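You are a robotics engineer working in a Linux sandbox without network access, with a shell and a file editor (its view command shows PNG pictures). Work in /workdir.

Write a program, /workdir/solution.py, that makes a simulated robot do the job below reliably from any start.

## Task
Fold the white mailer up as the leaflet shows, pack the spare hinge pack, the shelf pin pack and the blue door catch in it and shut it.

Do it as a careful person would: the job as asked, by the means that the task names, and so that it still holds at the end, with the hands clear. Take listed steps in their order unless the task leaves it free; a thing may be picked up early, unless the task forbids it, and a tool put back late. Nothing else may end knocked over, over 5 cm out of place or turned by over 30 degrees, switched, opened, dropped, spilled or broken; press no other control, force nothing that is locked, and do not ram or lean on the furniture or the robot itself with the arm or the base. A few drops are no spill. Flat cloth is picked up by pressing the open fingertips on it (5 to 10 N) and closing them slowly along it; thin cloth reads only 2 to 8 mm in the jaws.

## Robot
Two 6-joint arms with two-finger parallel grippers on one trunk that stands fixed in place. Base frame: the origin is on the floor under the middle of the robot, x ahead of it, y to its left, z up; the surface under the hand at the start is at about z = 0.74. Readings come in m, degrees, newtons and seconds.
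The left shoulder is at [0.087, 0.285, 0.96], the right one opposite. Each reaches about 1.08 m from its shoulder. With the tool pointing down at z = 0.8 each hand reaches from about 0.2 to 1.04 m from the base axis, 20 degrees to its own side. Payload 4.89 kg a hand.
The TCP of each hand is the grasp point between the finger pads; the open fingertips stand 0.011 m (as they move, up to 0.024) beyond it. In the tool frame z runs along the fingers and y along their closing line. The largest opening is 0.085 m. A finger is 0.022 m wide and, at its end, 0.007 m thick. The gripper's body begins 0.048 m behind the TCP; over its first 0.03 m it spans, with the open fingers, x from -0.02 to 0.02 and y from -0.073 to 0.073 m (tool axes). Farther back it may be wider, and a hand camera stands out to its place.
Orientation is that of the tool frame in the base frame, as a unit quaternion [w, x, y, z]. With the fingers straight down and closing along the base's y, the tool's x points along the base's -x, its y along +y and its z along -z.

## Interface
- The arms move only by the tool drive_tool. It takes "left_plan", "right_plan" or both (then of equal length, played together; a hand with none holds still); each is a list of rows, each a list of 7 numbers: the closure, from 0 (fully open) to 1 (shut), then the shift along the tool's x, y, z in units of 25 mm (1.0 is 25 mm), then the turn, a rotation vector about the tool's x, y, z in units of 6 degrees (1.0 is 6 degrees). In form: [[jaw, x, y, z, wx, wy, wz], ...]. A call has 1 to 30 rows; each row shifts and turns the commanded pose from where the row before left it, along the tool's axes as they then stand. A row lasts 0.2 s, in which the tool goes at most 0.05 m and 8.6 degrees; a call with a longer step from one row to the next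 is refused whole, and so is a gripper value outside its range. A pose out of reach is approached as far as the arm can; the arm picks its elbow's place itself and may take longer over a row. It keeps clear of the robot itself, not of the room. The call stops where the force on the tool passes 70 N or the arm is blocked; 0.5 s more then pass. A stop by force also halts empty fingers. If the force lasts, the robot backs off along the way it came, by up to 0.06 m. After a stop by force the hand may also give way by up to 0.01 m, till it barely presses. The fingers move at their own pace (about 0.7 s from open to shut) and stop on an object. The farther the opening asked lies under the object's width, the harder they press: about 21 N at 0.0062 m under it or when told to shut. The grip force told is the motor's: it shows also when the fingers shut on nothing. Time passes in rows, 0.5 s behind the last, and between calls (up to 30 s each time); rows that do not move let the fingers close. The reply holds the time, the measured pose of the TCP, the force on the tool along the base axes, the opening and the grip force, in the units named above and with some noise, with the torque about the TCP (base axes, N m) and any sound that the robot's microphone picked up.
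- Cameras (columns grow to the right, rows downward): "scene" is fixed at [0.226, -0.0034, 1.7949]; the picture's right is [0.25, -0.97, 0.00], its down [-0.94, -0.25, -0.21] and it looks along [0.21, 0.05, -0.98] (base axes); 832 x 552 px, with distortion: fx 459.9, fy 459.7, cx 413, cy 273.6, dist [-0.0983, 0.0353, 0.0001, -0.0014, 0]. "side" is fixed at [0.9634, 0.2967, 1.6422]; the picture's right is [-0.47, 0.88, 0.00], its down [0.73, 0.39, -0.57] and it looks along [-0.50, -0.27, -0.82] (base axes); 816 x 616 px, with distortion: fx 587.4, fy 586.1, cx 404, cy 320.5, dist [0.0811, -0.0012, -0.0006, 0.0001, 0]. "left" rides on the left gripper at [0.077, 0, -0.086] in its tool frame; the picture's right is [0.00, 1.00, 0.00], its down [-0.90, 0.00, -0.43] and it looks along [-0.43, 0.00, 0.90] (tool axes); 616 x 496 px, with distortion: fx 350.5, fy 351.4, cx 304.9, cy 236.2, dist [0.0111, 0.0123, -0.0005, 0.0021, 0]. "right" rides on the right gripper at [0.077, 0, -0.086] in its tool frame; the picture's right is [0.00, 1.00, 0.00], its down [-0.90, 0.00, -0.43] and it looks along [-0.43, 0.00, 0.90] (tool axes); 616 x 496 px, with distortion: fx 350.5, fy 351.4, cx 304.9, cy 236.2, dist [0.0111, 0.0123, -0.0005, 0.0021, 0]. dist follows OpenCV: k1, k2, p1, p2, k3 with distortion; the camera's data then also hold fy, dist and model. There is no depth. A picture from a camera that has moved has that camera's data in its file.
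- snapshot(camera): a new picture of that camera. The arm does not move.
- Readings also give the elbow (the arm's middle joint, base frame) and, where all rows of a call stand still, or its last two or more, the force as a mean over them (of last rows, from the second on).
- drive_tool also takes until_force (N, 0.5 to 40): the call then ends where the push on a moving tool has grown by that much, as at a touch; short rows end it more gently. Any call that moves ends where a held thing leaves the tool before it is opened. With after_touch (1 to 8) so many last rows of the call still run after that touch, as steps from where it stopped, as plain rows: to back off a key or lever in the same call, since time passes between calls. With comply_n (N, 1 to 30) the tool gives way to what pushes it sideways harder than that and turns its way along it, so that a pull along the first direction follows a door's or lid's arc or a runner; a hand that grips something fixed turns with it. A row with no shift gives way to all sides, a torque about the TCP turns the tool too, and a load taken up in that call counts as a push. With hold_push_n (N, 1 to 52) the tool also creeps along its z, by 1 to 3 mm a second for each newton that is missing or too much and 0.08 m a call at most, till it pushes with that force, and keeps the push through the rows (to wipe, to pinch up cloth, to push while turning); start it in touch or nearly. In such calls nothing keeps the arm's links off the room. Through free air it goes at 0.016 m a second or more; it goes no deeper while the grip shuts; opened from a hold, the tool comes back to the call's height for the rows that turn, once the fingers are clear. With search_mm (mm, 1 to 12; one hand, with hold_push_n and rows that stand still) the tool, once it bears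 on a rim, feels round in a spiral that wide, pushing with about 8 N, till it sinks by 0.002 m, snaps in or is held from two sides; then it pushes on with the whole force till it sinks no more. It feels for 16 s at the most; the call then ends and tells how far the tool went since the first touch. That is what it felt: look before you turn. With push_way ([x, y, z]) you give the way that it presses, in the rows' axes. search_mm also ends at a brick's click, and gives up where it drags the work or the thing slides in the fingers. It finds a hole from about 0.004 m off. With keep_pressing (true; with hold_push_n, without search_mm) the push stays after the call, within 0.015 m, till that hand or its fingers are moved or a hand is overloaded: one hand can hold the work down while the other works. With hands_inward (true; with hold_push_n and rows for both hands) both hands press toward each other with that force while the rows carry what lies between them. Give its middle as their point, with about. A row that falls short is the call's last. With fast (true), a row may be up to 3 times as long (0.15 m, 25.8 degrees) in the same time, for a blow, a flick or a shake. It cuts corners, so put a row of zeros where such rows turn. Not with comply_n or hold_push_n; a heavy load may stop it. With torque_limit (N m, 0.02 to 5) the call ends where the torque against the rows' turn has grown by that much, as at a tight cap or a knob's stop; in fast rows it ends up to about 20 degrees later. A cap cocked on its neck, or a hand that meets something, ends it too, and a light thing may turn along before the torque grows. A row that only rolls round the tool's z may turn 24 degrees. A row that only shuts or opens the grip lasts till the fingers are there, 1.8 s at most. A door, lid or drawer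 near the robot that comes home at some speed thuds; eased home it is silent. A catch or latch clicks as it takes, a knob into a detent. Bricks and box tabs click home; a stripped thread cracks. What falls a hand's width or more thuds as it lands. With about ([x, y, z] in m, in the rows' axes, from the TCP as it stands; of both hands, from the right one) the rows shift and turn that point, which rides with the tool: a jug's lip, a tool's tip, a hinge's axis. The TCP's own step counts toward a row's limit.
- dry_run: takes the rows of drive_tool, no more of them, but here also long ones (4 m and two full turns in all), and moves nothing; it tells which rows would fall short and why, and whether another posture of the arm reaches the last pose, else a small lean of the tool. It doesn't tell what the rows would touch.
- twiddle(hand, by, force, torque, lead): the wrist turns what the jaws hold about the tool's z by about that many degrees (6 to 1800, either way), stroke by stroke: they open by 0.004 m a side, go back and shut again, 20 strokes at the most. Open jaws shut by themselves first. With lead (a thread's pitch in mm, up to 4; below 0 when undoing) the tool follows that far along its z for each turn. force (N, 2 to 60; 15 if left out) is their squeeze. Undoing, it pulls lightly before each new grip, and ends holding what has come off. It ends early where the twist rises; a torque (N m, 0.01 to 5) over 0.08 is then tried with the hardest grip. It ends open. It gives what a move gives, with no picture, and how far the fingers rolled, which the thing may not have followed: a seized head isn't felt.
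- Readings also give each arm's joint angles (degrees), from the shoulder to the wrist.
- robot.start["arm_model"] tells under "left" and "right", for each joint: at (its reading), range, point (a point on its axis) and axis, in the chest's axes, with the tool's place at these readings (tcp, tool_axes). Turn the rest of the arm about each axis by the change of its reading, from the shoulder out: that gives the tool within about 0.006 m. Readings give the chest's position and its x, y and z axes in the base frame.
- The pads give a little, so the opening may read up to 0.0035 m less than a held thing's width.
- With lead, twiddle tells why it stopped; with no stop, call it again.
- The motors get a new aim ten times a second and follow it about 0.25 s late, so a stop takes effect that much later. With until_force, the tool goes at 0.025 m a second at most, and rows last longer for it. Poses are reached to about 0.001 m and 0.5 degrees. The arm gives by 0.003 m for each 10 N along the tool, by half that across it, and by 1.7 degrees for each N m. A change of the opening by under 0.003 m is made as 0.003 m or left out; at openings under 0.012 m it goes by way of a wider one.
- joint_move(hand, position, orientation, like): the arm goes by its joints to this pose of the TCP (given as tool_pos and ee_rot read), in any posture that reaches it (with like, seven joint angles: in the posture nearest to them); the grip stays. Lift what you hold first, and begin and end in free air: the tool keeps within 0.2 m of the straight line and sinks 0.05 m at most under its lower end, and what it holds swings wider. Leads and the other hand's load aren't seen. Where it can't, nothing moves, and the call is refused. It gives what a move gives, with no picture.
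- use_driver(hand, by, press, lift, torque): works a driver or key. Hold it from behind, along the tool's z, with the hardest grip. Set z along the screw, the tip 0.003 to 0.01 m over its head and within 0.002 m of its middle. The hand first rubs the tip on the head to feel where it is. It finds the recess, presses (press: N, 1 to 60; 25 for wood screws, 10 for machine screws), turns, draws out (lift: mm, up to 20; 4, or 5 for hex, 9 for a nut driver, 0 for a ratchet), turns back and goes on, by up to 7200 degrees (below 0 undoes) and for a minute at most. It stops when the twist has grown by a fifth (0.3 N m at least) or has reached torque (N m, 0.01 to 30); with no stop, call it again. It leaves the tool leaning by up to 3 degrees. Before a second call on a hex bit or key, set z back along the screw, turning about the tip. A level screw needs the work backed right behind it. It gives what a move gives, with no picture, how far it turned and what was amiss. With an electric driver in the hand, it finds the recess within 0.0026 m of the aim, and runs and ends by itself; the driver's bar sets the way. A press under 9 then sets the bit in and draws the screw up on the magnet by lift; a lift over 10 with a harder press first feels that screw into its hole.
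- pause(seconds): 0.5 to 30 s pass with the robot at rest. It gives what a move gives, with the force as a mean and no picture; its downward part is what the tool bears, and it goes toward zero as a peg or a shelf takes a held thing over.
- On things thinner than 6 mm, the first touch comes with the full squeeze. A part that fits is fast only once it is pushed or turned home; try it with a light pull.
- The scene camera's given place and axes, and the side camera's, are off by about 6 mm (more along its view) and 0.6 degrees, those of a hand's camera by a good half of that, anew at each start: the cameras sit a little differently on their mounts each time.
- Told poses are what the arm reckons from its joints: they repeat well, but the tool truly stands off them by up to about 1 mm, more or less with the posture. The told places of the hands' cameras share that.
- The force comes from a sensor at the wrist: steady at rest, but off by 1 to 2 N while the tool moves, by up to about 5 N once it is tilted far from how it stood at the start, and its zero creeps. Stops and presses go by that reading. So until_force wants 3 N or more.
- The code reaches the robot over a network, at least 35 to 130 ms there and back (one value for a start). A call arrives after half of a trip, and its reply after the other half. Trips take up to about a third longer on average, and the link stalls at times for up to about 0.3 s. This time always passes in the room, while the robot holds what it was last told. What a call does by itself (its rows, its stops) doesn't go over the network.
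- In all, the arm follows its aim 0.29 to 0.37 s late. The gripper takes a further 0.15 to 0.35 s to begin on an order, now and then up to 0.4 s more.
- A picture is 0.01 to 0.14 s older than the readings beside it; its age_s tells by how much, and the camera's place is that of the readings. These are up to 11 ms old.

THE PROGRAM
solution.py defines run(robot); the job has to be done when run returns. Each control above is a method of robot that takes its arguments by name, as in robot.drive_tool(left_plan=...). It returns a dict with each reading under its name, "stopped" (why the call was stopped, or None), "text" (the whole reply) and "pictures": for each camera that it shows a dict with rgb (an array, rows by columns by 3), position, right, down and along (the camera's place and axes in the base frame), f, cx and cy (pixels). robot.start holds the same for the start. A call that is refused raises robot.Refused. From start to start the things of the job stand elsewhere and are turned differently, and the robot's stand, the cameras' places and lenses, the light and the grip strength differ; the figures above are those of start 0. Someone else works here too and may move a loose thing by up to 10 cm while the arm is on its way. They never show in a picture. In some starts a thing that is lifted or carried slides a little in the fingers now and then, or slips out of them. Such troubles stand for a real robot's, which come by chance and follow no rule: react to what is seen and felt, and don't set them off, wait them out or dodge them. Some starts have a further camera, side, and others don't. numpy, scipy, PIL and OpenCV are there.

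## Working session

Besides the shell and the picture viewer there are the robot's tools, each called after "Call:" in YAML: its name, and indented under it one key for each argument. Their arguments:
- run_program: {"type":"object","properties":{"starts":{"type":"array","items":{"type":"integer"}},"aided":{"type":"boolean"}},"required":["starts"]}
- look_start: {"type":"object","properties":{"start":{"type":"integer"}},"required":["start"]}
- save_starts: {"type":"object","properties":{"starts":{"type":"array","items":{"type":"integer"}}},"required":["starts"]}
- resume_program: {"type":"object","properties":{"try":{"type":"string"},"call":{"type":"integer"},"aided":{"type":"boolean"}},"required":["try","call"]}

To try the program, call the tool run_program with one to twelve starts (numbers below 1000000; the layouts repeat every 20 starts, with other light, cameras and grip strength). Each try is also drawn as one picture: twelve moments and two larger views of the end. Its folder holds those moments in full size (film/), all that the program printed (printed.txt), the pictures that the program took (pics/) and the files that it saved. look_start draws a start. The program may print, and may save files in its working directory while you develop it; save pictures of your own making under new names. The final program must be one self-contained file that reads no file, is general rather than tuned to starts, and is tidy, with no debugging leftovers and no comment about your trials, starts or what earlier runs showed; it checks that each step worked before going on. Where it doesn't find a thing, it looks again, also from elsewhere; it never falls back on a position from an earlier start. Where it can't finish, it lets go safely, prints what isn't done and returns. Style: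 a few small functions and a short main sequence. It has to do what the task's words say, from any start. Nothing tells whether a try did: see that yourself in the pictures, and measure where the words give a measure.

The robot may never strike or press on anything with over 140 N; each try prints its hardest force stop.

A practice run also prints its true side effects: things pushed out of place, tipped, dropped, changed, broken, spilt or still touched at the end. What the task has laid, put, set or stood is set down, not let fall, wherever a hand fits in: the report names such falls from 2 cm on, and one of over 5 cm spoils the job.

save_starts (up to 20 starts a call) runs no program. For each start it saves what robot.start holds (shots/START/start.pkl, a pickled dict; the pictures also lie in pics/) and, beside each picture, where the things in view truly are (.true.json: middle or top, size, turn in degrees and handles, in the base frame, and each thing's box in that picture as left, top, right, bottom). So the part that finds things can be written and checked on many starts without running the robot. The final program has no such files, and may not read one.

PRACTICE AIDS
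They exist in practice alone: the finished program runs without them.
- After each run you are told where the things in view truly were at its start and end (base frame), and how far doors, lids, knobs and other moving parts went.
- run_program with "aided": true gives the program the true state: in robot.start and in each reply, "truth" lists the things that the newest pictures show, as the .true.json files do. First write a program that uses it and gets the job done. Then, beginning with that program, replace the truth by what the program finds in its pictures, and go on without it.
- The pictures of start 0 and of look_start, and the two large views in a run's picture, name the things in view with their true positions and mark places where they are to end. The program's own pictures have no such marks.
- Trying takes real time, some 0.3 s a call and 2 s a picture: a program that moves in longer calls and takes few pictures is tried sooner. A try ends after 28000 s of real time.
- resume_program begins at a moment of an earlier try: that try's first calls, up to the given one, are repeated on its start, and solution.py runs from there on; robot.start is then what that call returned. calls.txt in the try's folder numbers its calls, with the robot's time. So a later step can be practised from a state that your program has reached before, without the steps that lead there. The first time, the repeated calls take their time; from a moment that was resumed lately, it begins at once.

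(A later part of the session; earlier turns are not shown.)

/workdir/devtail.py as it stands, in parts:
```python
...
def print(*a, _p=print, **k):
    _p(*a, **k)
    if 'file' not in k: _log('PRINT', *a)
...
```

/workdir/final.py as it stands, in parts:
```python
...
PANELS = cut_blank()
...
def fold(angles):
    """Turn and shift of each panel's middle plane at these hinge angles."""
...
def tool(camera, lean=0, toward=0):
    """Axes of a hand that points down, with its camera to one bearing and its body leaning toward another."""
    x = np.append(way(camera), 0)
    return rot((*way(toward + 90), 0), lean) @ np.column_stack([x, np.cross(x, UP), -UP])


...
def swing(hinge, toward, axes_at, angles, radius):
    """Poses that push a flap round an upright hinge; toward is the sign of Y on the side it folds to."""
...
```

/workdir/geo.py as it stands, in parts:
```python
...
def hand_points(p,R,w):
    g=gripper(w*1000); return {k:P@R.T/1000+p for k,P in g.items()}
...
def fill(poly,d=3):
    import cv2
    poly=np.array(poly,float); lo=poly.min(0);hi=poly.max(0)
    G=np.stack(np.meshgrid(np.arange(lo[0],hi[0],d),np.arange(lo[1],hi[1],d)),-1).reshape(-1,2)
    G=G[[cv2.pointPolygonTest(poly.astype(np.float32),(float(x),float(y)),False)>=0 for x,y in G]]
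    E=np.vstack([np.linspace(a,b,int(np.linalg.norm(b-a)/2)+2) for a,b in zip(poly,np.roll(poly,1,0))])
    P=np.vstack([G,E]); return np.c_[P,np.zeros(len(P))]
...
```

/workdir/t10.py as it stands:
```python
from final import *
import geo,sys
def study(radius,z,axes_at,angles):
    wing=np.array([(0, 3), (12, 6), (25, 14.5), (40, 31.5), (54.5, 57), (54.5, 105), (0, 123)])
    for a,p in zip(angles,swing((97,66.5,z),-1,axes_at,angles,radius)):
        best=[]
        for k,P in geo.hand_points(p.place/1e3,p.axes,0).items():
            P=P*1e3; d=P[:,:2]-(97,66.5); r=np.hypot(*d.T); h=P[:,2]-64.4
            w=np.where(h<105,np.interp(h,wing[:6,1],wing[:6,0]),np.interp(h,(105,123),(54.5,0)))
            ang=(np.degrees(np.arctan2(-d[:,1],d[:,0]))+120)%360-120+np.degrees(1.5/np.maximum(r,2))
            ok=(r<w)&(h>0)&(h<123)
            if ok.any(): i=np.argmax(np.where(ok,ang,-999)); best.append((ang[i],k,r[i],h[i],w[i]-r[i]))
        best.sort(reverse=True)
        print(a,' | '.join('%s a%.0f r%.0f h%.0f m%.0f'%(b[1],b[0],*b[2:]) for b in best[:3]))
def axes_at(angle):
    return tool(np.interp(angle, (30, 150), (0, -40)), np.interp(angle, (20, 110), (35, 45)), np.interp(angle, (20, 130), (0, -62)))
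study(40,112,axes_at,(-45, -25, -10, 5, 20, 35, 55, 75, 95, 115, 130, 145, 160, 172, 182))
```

View /workdir/pics/lk.png

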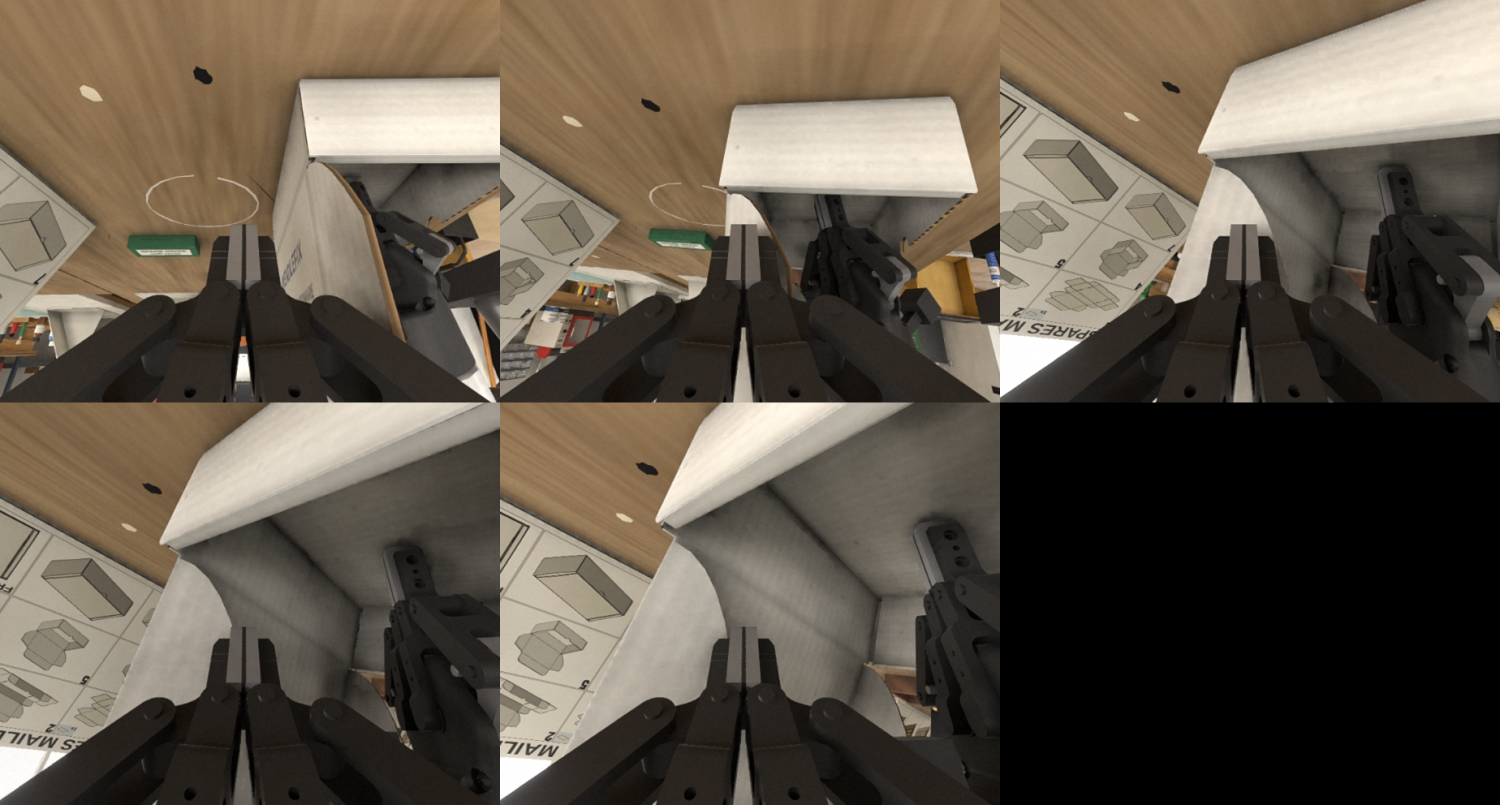

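```bash
cd /workdir && cat >> t10.py <<'EOF'
from scipy.spatial import cKDTree
def clear(radius,z,axes_at,angles):
    out=[]
    for a,p in zip(angles,swing((97,66.5,z),-1,axes_at,angles,radius)):
        turn,shift=fold({'back wall':90,'lid':2,'tuck flap':50})['tuck flap']; T=geo.fill([tuple(x) for x in PANELS['tuck flap'].outline],2)[:,:2]@turn[:,:2].T+shift
        d=min((cKDTree(T).query(P*1e3)[0].min(),k) for k,P in geo.hand_points(p.place/1e3,p.axes,0).items()); out.append('%d:%.0f%s'%(a,d[0],d[1][0]))
    print(' '.join(out))
A=(-45, -25, -10, 5, 20, 35, 55, 75, 95, 115, 130, 145, 160, 172, 182)
print('old'); clear(40,112,axes_at,A)
def ax2(angle):
    return tool(np.interp(angle, (30, 150), (0, -40)), np.interp(angle, (20, 110), (35, 50)), np.interp(angle, (20, 130), (0, -62)))
print('new45'); clear(36,121,axes_at,A); print('new50'); clear(36,121,ax2,A+(188,)); study(36,121,ax2,A+(188,))
EOF
sed -i 's/^study(40/#study(40/' t10.py; python3 t10.py
```

```text
old
-45:49l -25:53l -10:58l 5:63c 20:65c 35:61c 55:55c 75:48c 95:39c 115:27c 130:22c 145:17c 160:12c 172:6c 182:1c
new45
-45:41l -25:45l -10:50l 5:59l 20:63c 35:59c 55:54c 75:47c 95:38c 115:27c 130:20c 145:13c 160:6c 172:1c 182:1c
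new50
-45:41l -25:45l -10:50l 5:59l 20:63c 35:61c 55:57c 75:53c 95:46c 115:35c 130:28c 145:22c 160:15c 172:8c 182:4c 188:2c
-45 link a0 r46 h107 m4 | pad a-27 r51 h88 m3
-25 link a9 r48 h106 m4 | pad a-14 r53 h86 m1
-10 link a17 r45 h103 m10 | pad a-4 r54 h82 m0
5 link a21 r54 h96 m1 | pad a9 r34 h66 m20
20 pad a20 r41 h61 m14 | link a16 r53 h95 m1
35 pad a34 r41 h61 m13 | link a26 r54 h95 m1
55 pad a53 r41 h61 m13 | link a39 r53 h94 m1
75 pad a71 r41 h60 m13 | link a56 r54 h93 m1
95 pad a92 r32 h58 m22 | link a72 r54 h92 m0
115 pad a114 r34 h57 m20 | link a88 r52 h84 m2
130 pad a130 r40 h55 m13 | link a102 r53 h90 m1
145 pad a145 r36 h57 m18 | link a113 r52 h89 m3
160 pad a158 r40 h55 m13 | link a125 r54 h87 m0
172 pad a168 r40 h55 m14 | link a132 r53 h78 m1
182 pad a178 r39 h55 m14 | link a138 r34 h90 m21
188 pad a183 r39 h55 m14 | link a143 r31 h90 m23
```

```bash
cd /workdir && sed -i '/^print(.old/d;/^print(.new45/d' t10.py && cat >> t10.py <<'EOF'
for cam,lean,tow in ((-40,53,-62),(-25,50,-62),(-55,50,-62),(-40,50,-70),(-40,50,-54),(-25,52,-62)):
    ax=lambda a: tool(np.interp(a, (30, 150), (0, cam)), np.interp(a, (20, 110), (35, lean)), np.interp(a, (20, 130), (0, tow)))
    print(cam,lean,tow,end='  '); clear(36,120,ax,(145,160,172,184)); study(36,120,ax,(130,184))
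EOF
python3 t10.py | cut -c1-110
```

```text
-40 53 -62  145:28c 160:21c 172:15c 184:9c
130 pad a130 r40 h54 m13 | link a101 r54 h88 m0
184 pad a180 r39 h54 m14 | link a137 r49 h76 m6
-25 50 -62  145:31c 160:23c 172:17c 184:8c
130 pad a130 r35 h56 m20 | link a104 r53 h89 m1
184 pad a181 r36 h64 m18 | link a149 r24 h95 m31
-55 50 -62  145:20c 160:11c 172:5c 184:1c
130 pad a129 r34 h56 m20 | link a102 r54 h82 m0
184 pad a180 r40 h55 m14 | link a142 r54 h87 m1
-40 50 -70  145:24c 160:20c 172:13c 184:8c
130 pad a130 r39 h54 m14 | link a104 r52 h91 m2
184 pad a180 r39 h54 m14 | link a142 r38 h88 m17
-40 50 -54  145:20c 160:12c 172:5c 184:1c
130 pad a130 r42 h54 m11 | link a101 r54 h88 m0
184 pad a179 r31 h59 m23 | link a138 r28 h89 m26 | palm a73 r54 h103 m0
-25 52 -62  145:35c 160:27c 172:20c 184:11c
130 pad a130 r34 h57 m20 | link a103 r54 h89 m1
184 pad a180 r44 h58 m11 | link a147 r24 h95 m30
```

```bash
cd /workdir && ls && wc -l src/* && cat src/e_fold.py
```

```text
__pycache__
build
dev.py
devtail.py
ed.py
exp19.py
exp36.py
exp37.py
exp39.py
final.py
full.py
geo.py
lg
lib.py
lib2.py
lk.py
lq
lv
mock.py
mock2.py
pics
runs
shots
smoke.py
solution.py
src
start0
steps.py
t1.py
t10.py
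t11.py
t2.py
t3.py
t4.py
t5.py
t6.py
t7.py
t8.py
t9.py
top.py
v21
v25
v31
v34
v35
v38
  143 src/a_geo.py
  281 src/b_eyes.py
  173 src/c_arms.py
  115 src/d_job.py
  266 src/e_fold.py
  238 src/f_pack.py
   65 src/g_main.py
 1281 total


# ---------------------------------------------------------------- folding

class Crease:
    """A level hinge, and the shut fingers working on its panel with their narrow side."""

    def __init__(self, pivot, bearing, length, camera_outside=True):
        self.pivot, self.outward, self.length = np.array([*pivot, 0.0]), np.append(way(bearing), 0), length
        self.axes, self.edge = (tool(bearing), (-11, 0)) if camera_outside else (tool(bearing + 180), (11, 0))

    def at(self, radius, height):
        return at(self.pivot + radius * self.outward + height * UP, self.axes, 0, self.edge)

    def behind(self, angle):
        """The fingers against the panel's outer face when it stands at this angle."""
        if angle > 90:
            return self.at(*((0, 1.5) + (self.length - 13) * way(angle) + 1.5 * way(angle - 90)))
        radius, height = self.length * way(angle) + 1.5 * way(angle - 90)
        return self.at(radius, max(0.5, height - np.interp(angle, (50, 90), (21, 11.5))))


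def pry(job, hand, crease, panel, force, depth):
    """Push on the cut edge of a flat panel and carry it up by friction, so that it stays ajar."""
    length, radius = crease.length, crease.length - depth
    if job.angles[panel] > 18:
        hand.move(way_in(crease.at(length + 9, 90)))
        return
    hand.move(way_in(crease.at(length + 9, 10)))
    rest = hand.force()
    hand.move([crease.at(length + 7, 4)] + [crease.at(r, -0.8) for r in (length + 6, radius, radius)], 6)
    for _ in range(3):
        missing = force + 3 * min(job.tries, 3) - (hand.force() - rest) @ crease.outward
        if missing < 2:
            break
        radius -= min(6, missing / 2)
        hand.move([crease.at(radius, -0.8)] * 2)
    reached = (hand.tip(crease.edge) - crease.pivot) @ crease.outward
    arc = [(reached - length, np.interp(angle, (0, 40), (-0.8, 1.5)))
           + (length - np.interp(angle, (30, 90), (reached - radius, 3.5))) * way(angle)
           for angle in (6, 14, 22, 30, 38, 46, 54, 63)]
    hand.move([crease.at(*point) for point in arc], 40)


def sweep(hand, crease, end):
    """Get under a panel that stands ajar and carry it over to this angle."""
    length = crease.length
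    hand.move([crease.at(*((length + 9) * way(63))), crease.at(length + 9, 45), crease.at(length + 6, 2)])
    hand.move([crease.behind(a) for a in (10, 22, 35, 48, 62, 76, 90, 105, 120, (120 + end) / 2, end)], 25)


def pinch(hand, poses):
    hand.move(poses + poses[-1:])
    if not 1.8 < hand.gap() < 8:
        raise Hitch('there is no card between the fingers')


def swing(hinge, toward, axes_at, angles, radius):
    """Poses that push a flap round an upright hinge; toward is the sign of Y on the side it folds to."""
    poses = []
    for angle in angles:
        along, normal = (np.append(way(toward * a), 0) for a in (angle, angle - 90))
        axes = axes_at(angle)
        poses.append(at(hinge + radius * along + 1.5 * normal, axes, 0, -11 * np.clip(4 * normal @ axes[:, :2], -1, 1)))
    return poses


def overfold(hand, poses, back):
    """Bend a flap far past square, since card springs back, and ease off along the same poses."""
    hand.move(poses, 30)
    hand.arms.wait(2)
    hand.move([poses[-k] for k in back], 30)


def crease_tuck(job, side):
    hand, crease = job.hand(side), Crease((0, 259.1), 90, 57, camera_outside=False)
    job.hold(-side, (10, 150), tool(0, 38, -35), 45)
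    pry(job, hand, crease, 'tuck flap', 28, 11)
    sweep(hand, crease, 122)
    job.arms.wait(2)
    hand.move([crease.behind(95), crease.at(35, 60), crease.at(35, 85)], 40)


def carry_lid(hand):
    """Lift the lid by the tuck flap, so that the back wall stays half raised."""
    def around(angle, gap=0, rise=0):
        lean = np.interp(angle, (20, 98), (0, 30))
        y, z = (66.5, 1.5 + rise) + 194 * way(angle) + 18.5 * way(90 + lean)
        return at((-30, y, z), tool(0, lean, -90))._replace(gap=gap)

    hand.move(way_in(at((-30, 274, 20), tool(0), OPEN)))
    pinch(hand, [at((-30, y, 20), tool(0), gap) for y, gap in ((266, 55), (262, 30), (259.1, 10), (259.1, 0))])
    hand.move([around(angle) for angle in (6, 12, 20, 28, 36, 44, 52, 60, 72, 84, 92, 100)])
    hand.arms.wait(2)
    hand.move([around(86), around(72), around(56), around(56, 60), around(56, OPEN), around(56, OPEN, 60)])


def raise_back_wall(job, side):
    def behind(radius, height, lean=10):
        return at((0, 66.5 + radius, height), tool(0, lean, 90), 0, (0, 6.5))

    hand, angle = job.hand(side), job.angles['back wall']
    job.hold(-side, (205, 10), tool(0, 30, 0), 40)
    if angle < 10:
        carry_lid(hand)
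        angle = 45
    else:
        hand.move([at((200, 250, 270), tool(0))])
    radius, height = 200 * way(np.clip(angle - 15, 2, 30))
    hand.move([behind(radius + 12, 235, -15), behind(radius + 12, height + 32, 15), behind(radius, height, 22)])
    arc = [behind(*(178 * way(a)), 22) for a in range(6, 107, 10) if a > min(angle - 15, 30)]
    hand.move(arc + [behind(-33, 125, 22), behind(-10, 80, 18), behind(0, 55, 15), behind(-25, 51), behind(-40, 44)], 35)
    hand.move([behind(-45, 36), behind(-48, 28), behind(-50, 20), behind(-50, 16)], 10)
    job.arms.wait(4)
    hand.move([behind(-42, 43), behind(-25, 55), behind(0, 58, 15), behind(20, 58, 15), behind(70, 100)], 30)


def raise_front_wall(job, side):
    hand, crease = job.hand(side), Crease((70, -66.4), -90, 63)
    job.hold(-side, (-20, 15), rolled(35, 8), 45)
    pry(job, hand, Crease((30, -66.4), -90, 63), 'front wall', 27, 16)
    sweep(hand, crease, 135)
    hand.move([crease.at(-43, height) for height in (36, 28, 20, 11)], 10)
    job.arms.wait(4)
    hand.move([crease.behind(angle) for angle in (135, 110, 95, 80)] + [crease.at(30, 100)], 30)


def fold_ears(job, side):
    def from_behind(angle):
        return tool(np.interp(angle, (40, 165), (0, -30)), np.interp(angle, (60, 165), (41, 30)),
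                    np.interp(angle, (50, 165), (0, -70)))

    def from_front(angle):
        return tool(-90, np.interp(angle, (20, 75, 110, 150), (0, 8, 8, 0)), -90)

    hand, angles = job.hand(side), (-55, -35, -15, 10, 35, 55, 75, 95, 115, 130, 145, 160, 170)
    job.hold(-side, (35, 4), IN_BASE, 25)
    hand.move([at((260, 60, 130), tool(-30, 20, 0)), at((225, 135, 80), from_behind(0)),
               at((190, 130, 40), from_behind(0))])
    overfold(hand, swing((105, 71, 30), -1, from_behind, angles, 45), (3, 5, 6))
    poses = swing((105, -71, 30), 1, from_front, angles, 45)
    hand.move([at((150, 0, 70), from_behind(95)), at((160, -70, 110), tool(-70, 10, 0)),
               at((135, -125, 100), FRONT), poses[0]])
    overfold(hand, poses[1:], (3, 5, 6))
    hand.move([at((135, -35, 100), tool(-90, 5, -90))])


def square_walls(hand):
    """Push the front and back walls upright again, so that the side wall can roll over their ears."""
    front = ((-90, 100), (-90, 45), (-76, 45), (-65, 45), (-65, 45), (-70, 45), (-85, 45), (-85, 100))
    back = ((215, 40), (215, 120), (142, 120), (142, 90), (142, 72), (142, 61), (142, 61), (142, 70), (142, 82),
            (142, 100), (215, 100))
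    poses = [at((80, y, z), tool(-90, 10, 0), 0, (-11, 0)) for y, z in front]
    hand.move(way_in(poses[0]) + poses[1:])
    hand.move([at((200, -40, 130), tool(-60))] + [at((x, y, 150), tool(0, 12, 0), 0, (0, 6.5)) for x, y in back])


def raise_side_wall(job, hand):
    """Crease the inner wall, then lift the outer wall by it, so that both stay half raised."""
    def over(x, z, roll=0, gap=0):
        return at((x, -4, z), rolled(roll, 15), gap)

    def around(angle, gap=0):
        roll = np.interp(angle, (0, 50), (0, -15))
        return over(*((108.3, 1.5) + 69.7 * way(angle) + 20.5 * way(90 - roll)), roll, gap)

    crease = Crease((178, -6), 0, 62)
    pry(job, hand, crease, f'{hand.name} inner wall', 21, 10)
    sweep(hand, crease, 143)
    hand.arms.wait(3)
    hand.move([crease.behind(110), crease.at(20, 85), over(182, 90, 0, 60), over(182, 22, 0, 60)])
    pinch(hand, [over(180, 22, 0, 35), over(178, 22, 0, 10), over(178, 22)])
    hand.move([around(angle) for angle in (10, 20, 30, 40, 50, 60, 70, 79, 87, 87, 87, 87)])
    hand.move([around(72), around(58), around(44), around(44, 25), around(44, 50)], 30)


def roll_side_wall(hand):
    """Straddle the side wall, squeeze the inner wall over the ears and press its tabs into the slots."""
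    def straddle(x, z, roll, gap, y=30, lean=22):
        return at((x, y, z), rolled(roll, lean), gap, (0, -gap / 2))

    def squeeze(z, gap, lean=45, roll=0):
        return straddle(min(110, 105 + gap / 2), z, roll, gap, 30, lean)

    def astride(x, z, gap, roll=0):
        return at((x, 30, z), rolled(roll, 45), gap)

    hand.move([straddle(181, 70, 0, 60, 5, 15), straddle(182, 50, 20, OPEN, 18, 17), straddle(168, 33, 46, OPEN)], 30)
    hand.move([straddle(*((108.3, 1.5) + radius * way(angle)), roll, OPEN) for angle, radius, roll in
               ((38, 62, 47), (50, 60, 47), (63, 59, 47), (76, 58, 46), (88.3, 57.5, 45))], 15)
    hand.move([squeeze(59, gap, 22, 45) for gap in (70, 55, 55, 55, 55)])
    hand.move([squeeze(60, 52, 32, 20), squeeze(59, 48, 42, 5), squeeze(46, 46)], 10)
    if hand.gap() > 52:
        hand.move([squeeze(59, OPEN)] * 3)
        raise Hitch('the inner wall is wedged between the fingers')
    hand.move([squeeze(z, gap) for z, gap in ((38, 40), (33, 34), (32, 22), (32, 10), (32, 2), (32, 2))], 6)
    hand.move([astride(106, 22, 2)] * 2 + [astride(110, 17, 15, -3)] * 4 + [astride(106, 17, 2)] * 2, 5)
    heard = hand.arms.reply['text']
    for height in (9, 4, 0):
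        hand.move([astride(105, height, 2)] * 2, 4)
        heard += hand.arms.reply['text']
        if 'click' in heard:
            break
    hand.move([astride(105, height, 20), astride(105, 22, 24), astride(105, 34, 28)])
    hand.move([straddle(120, 60, 0, 30, 15, 35), straddle(120, 90, 0, 30, -10, 25), at((150, -50, 120), FRONT, 30)], 30)
    if 'click' not in heard:
        raise Hitch('the tabs did not click')


def lock_side(job, side):
    hand = job.hand(side)
    job.hold(-side, (28, 4), IN_BASE, 34)
    if job.angles[f'{SIDE[-side]} wall top'] < 60:
        square_walls(hand)
    if job.angles[f'{SIDE[side]} outer wall'] < 20:
        raise_side_wall(job, hand)
    else:
        hand.move(way_in(at((190, 5, 110), rolled(0, 15), 60)))
    roll_side_wall(hand)


def fold_wing(job, side):
    def axes_at(angle):
        return tool(np.interp(angle, (30, 150), (0, -40)), np.interp(angle, (20, 110), (35, 45)),
                    np.interp(angle, (20, 130), (0, -62)))

    hand, angles = job.hand(side), (-45, -25, -10, 5, 20, 35, 55, 75, 95, 115, 130, 145, 160, 172, 182)
    poses = swing((97, 66.5, 112), -1, axes_at, angles, 40)
    job.hold(-side, (14, 0), IN_BASE, 25)
    hand.move([at((220, 0, 130), axes_at(0)), at((215, 120, 128), axes_at(0)), poses[0]])
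    overfold(hand, poses[1:], (3, 5, 7, 8))
    hand.move([at((170, 0, 130), axes_at(60))])


def shut_lid(job, side):
    """Curl the tuck flap between lid and finger, steer it behind the front wall and press the lid home."""
    hinge = np.array([66.5, 64.5])

    def curling(opening, curl, depth=34, slack=0):
        lean, normal = np.interp(opening, (9, 25, 90), (5, 15, -22)), way(90 - opening)
        corner = hinge + 129.7 * way(180 - opening)
        point = corner + depth * way(180 - opening + curl) + 1.5 * way(90 - opening + curl)
        gap = min(OPEN, ((corner - point) @ normal + 2.5) / (way(lean) @ normal) + slack)
        return at((-25, *point), tool(0, lean, -90), gap, (0, gap / 2))

    def pressing(opening, lean=-8):
        tip = hinge + 58 * way(180 - opening) + 2.5 * way(90 - opening)
        return at((-25, *tip), tool(0, lean, -90), 80, (0, -40))

    hand, holder, ajar = job.hand(side), job.hand(-side), min(90, 90 - job.angles['lid'])
    if ajar > 25:
        job.hold(-side, (112.5, -35), tool(0, 18, 0), 35, height=61)
        poses = [curling(ajar, *each) for each in
                 ((34, 52, 34), (50, 46, 30), (62, 44, 26), (75, 42, 19), (90, 40, 14), (103, 38, 10), (118, 36))]
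        hand.move([at((200, 0, 280), tool(0)), poses[0]._replace(place=poses[0].place + 40 * UP)])
        hand.move(poses, 15)
        hand.move([curling(opening, 121) for opening in (83, 76, 68, 60, 52, 44, 37, 31, 25, 20) if opening < ajar], 20)
        hand.move([curling(16, 113, 28), curling(12, 105, 21), curling(9, 99, 15), curling(9, 99, 15)], 10)
        hand.move([pressing(8, 0), pressing(7)])
        job.arms.lift(holder.name)
        holder.move(way_out(holder.aim()))
    else:
        hand.move(way_in(pressing(ajar + 15)))
    hand.move([pressing(opening) for opening in (3, 0, -3, -6)], 10)
    job.arms.wait(4)
    hand.move([pressing(8)])
```

```bash
cd /workdir && cat exp39.py && cat t10.py && cat build
```

```text
def _load(robot, path):
    S = pickle.load(open(path, 'rb')); job = Job(robot); job.frame = Frame(*S['frame']); job.angles = S['angles']; job.mounts = S['mounts']; job.line = S['line']; job.places = {k: v and Frame(*v) for k, v in S['places'].items()}
    job.bench = Bench.__new__(Bench); job.bench.__dict__.update(S['bench']); return job
def _exp(robot):
    job = _load(robot, '/workdir/runs/038_start254/state225.pkl'); job.arms.pressing.add('left'); hand = job.hand(1)
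    def axes_at(angle):
        return tool(np.interp(angle, (30, 150), (0, -40)), np.interp(angle, (20, 110), (35, 45)), np.interp(angle, (20, 130), (0, -62)))
    angles = (-45, -25, -10, 5, 20, 35, 55, 75, 95, 115, 130, 145, 160, 172, 182)
    poses = swing((97, 66.5, 112), -1, axes_at, angles, 40)
    hand.move([at((220, 0, 130), axes_at(0)), at((215, 120, 128), axes_at(0)), poses[0]])
    for a, p in list(zip(angles, poses)) + [(angles[-k], poses[-k]) for k in (3, 5, 7, 8)]:
        hand.move([p], 30); A = _true_angles()
        _log('####', a, (hand.to_local(job.arms.pose('right')).place - p.place).round(1), hand.force().round(1), [A.get(k) for k in ('right lid wing', 'lid', 'back wall', 'tuck flap')], np.round(job.arms.reply['right_joint angles']).tolist())
        if a in (-45, 55, 115, 145, 182): job.look('right')
DEV['run'] = _exp
from final import *
import geo,sys
def study(radius,z,axes_at,angles):
    wing=np.array([(0, 3), (12, 6), (25, 14.5), (40, 31.5), (54.5, 57), (54.5, 105), (0, 123)])
    for a,p in zip(angles,swing((97,66.5,z),-1,axes_at,angles,radius)):
        best=[]
        for k,P in geo.hand_points(p.place/1e3,p.axes,0).items():
            P=P*1e3; d=P[:,:2]-(97,66.5); r=np.hypot(*d.T); h=P[:,2]-64.4
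            w=np.where(h<105,np.interp(h,wing[:6,1],wing[:6,0]),np.interp(h,(105,123),(54.5,0)))
            ang=(np.degrees(np.arctan2(-d[:,1],d[:,0]))+120)%360-120+np.degrees(1.5/np.maximum(r,2))
            ok=(r<w)&(h>0)&(h<123)
            if ok.any(): i=np.argmax(np.where(ok,ang,-999)); best.append((ang[i],k,r[i],h[i],w[i]-r[i]))
        best.sort(reverse=True)
        print(a,' | '.join('%s a%.0f r%.0f h%.0f m%.0f'%(b[1],b[0],*b[2:]) for b in best[:3]))
def axes_at(angle):
    return tool(np.interp(angle, (30, 150), (0, -40)), np.interp(angle, (20, 110), (35, 45)), np.interp(angle, (20, 130), (0, -62)))
#study(40,112,axes_at,(-45, -25, -10, 5, 20, 35, 55, 75, 95, 115, 130, 145, 160, 172, 182))
from scipy.spatial import cKDTree
def clear(radius,z,axes_at,angles):
    out=[]
    for a,p in zip(angles,swing((97,66.5,z),-1,axes_at,angles,radius)):
        turn,shift=fold({'back wall':90,'lid':2,'tuck flap':50})['tuck flap']; T=geo.fill([tuple(x) for x in PANELS['tuck flap'].outline],2)[:,:2]@turn[:,:2].T+shift
        d=min((cKDTree(T).query(P*1e3)[0].min(),k) for k,P in geo.hand_points(p.place/1e3,p.axes,0).items()); out.append('%d:%.0f%s'%(a,d[0],d[1][0]))
    print(' '.join(out))
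A=(-45, -25, -10, 5, 20, 35, 55, 75, 95, 115, 130, 145, 160, 172, 182)
def ax2(angle):
    return tool(np.interp(angle, (30, 150), (0, -40)), np.interp(angle, (20, 110), (35, 50)), np.interp(angle, (20, 130), (0, -62)))
for cam,lean,tow in ((-40,53,-62),(-25,50,-62),(-55,50,-62),(-40,50,-70),(-40,50,-54),(-25,52,-62)):
    ax=lambda a: tool(np.interp(a, (30, 150), (0, cam)), np.interp(a, (20, 110), (35, lean)), np.interp(a, (20, 130), (0, tow)))
    print(cam,lean,tow,end='  '); clear(36,120,ax,(145,160,172,184)); study(36,120,ax,(130,184))
#!/bin/bash
# build            -> final solution.py ; build "DEV={...}" [extra.py] -> with the dev tail
cd /workdir
cat src/[a-z]_*.py > final.py
if [ -z "$1" ]; then cp final.py solution.py; else { cat final.py; echo; echo "$1"; cat devtail.py; [ -n "$2" ] && cat "$2"; } > solution.py; fi
python3 -m py_compile solution.py && wc -l solution.py
```

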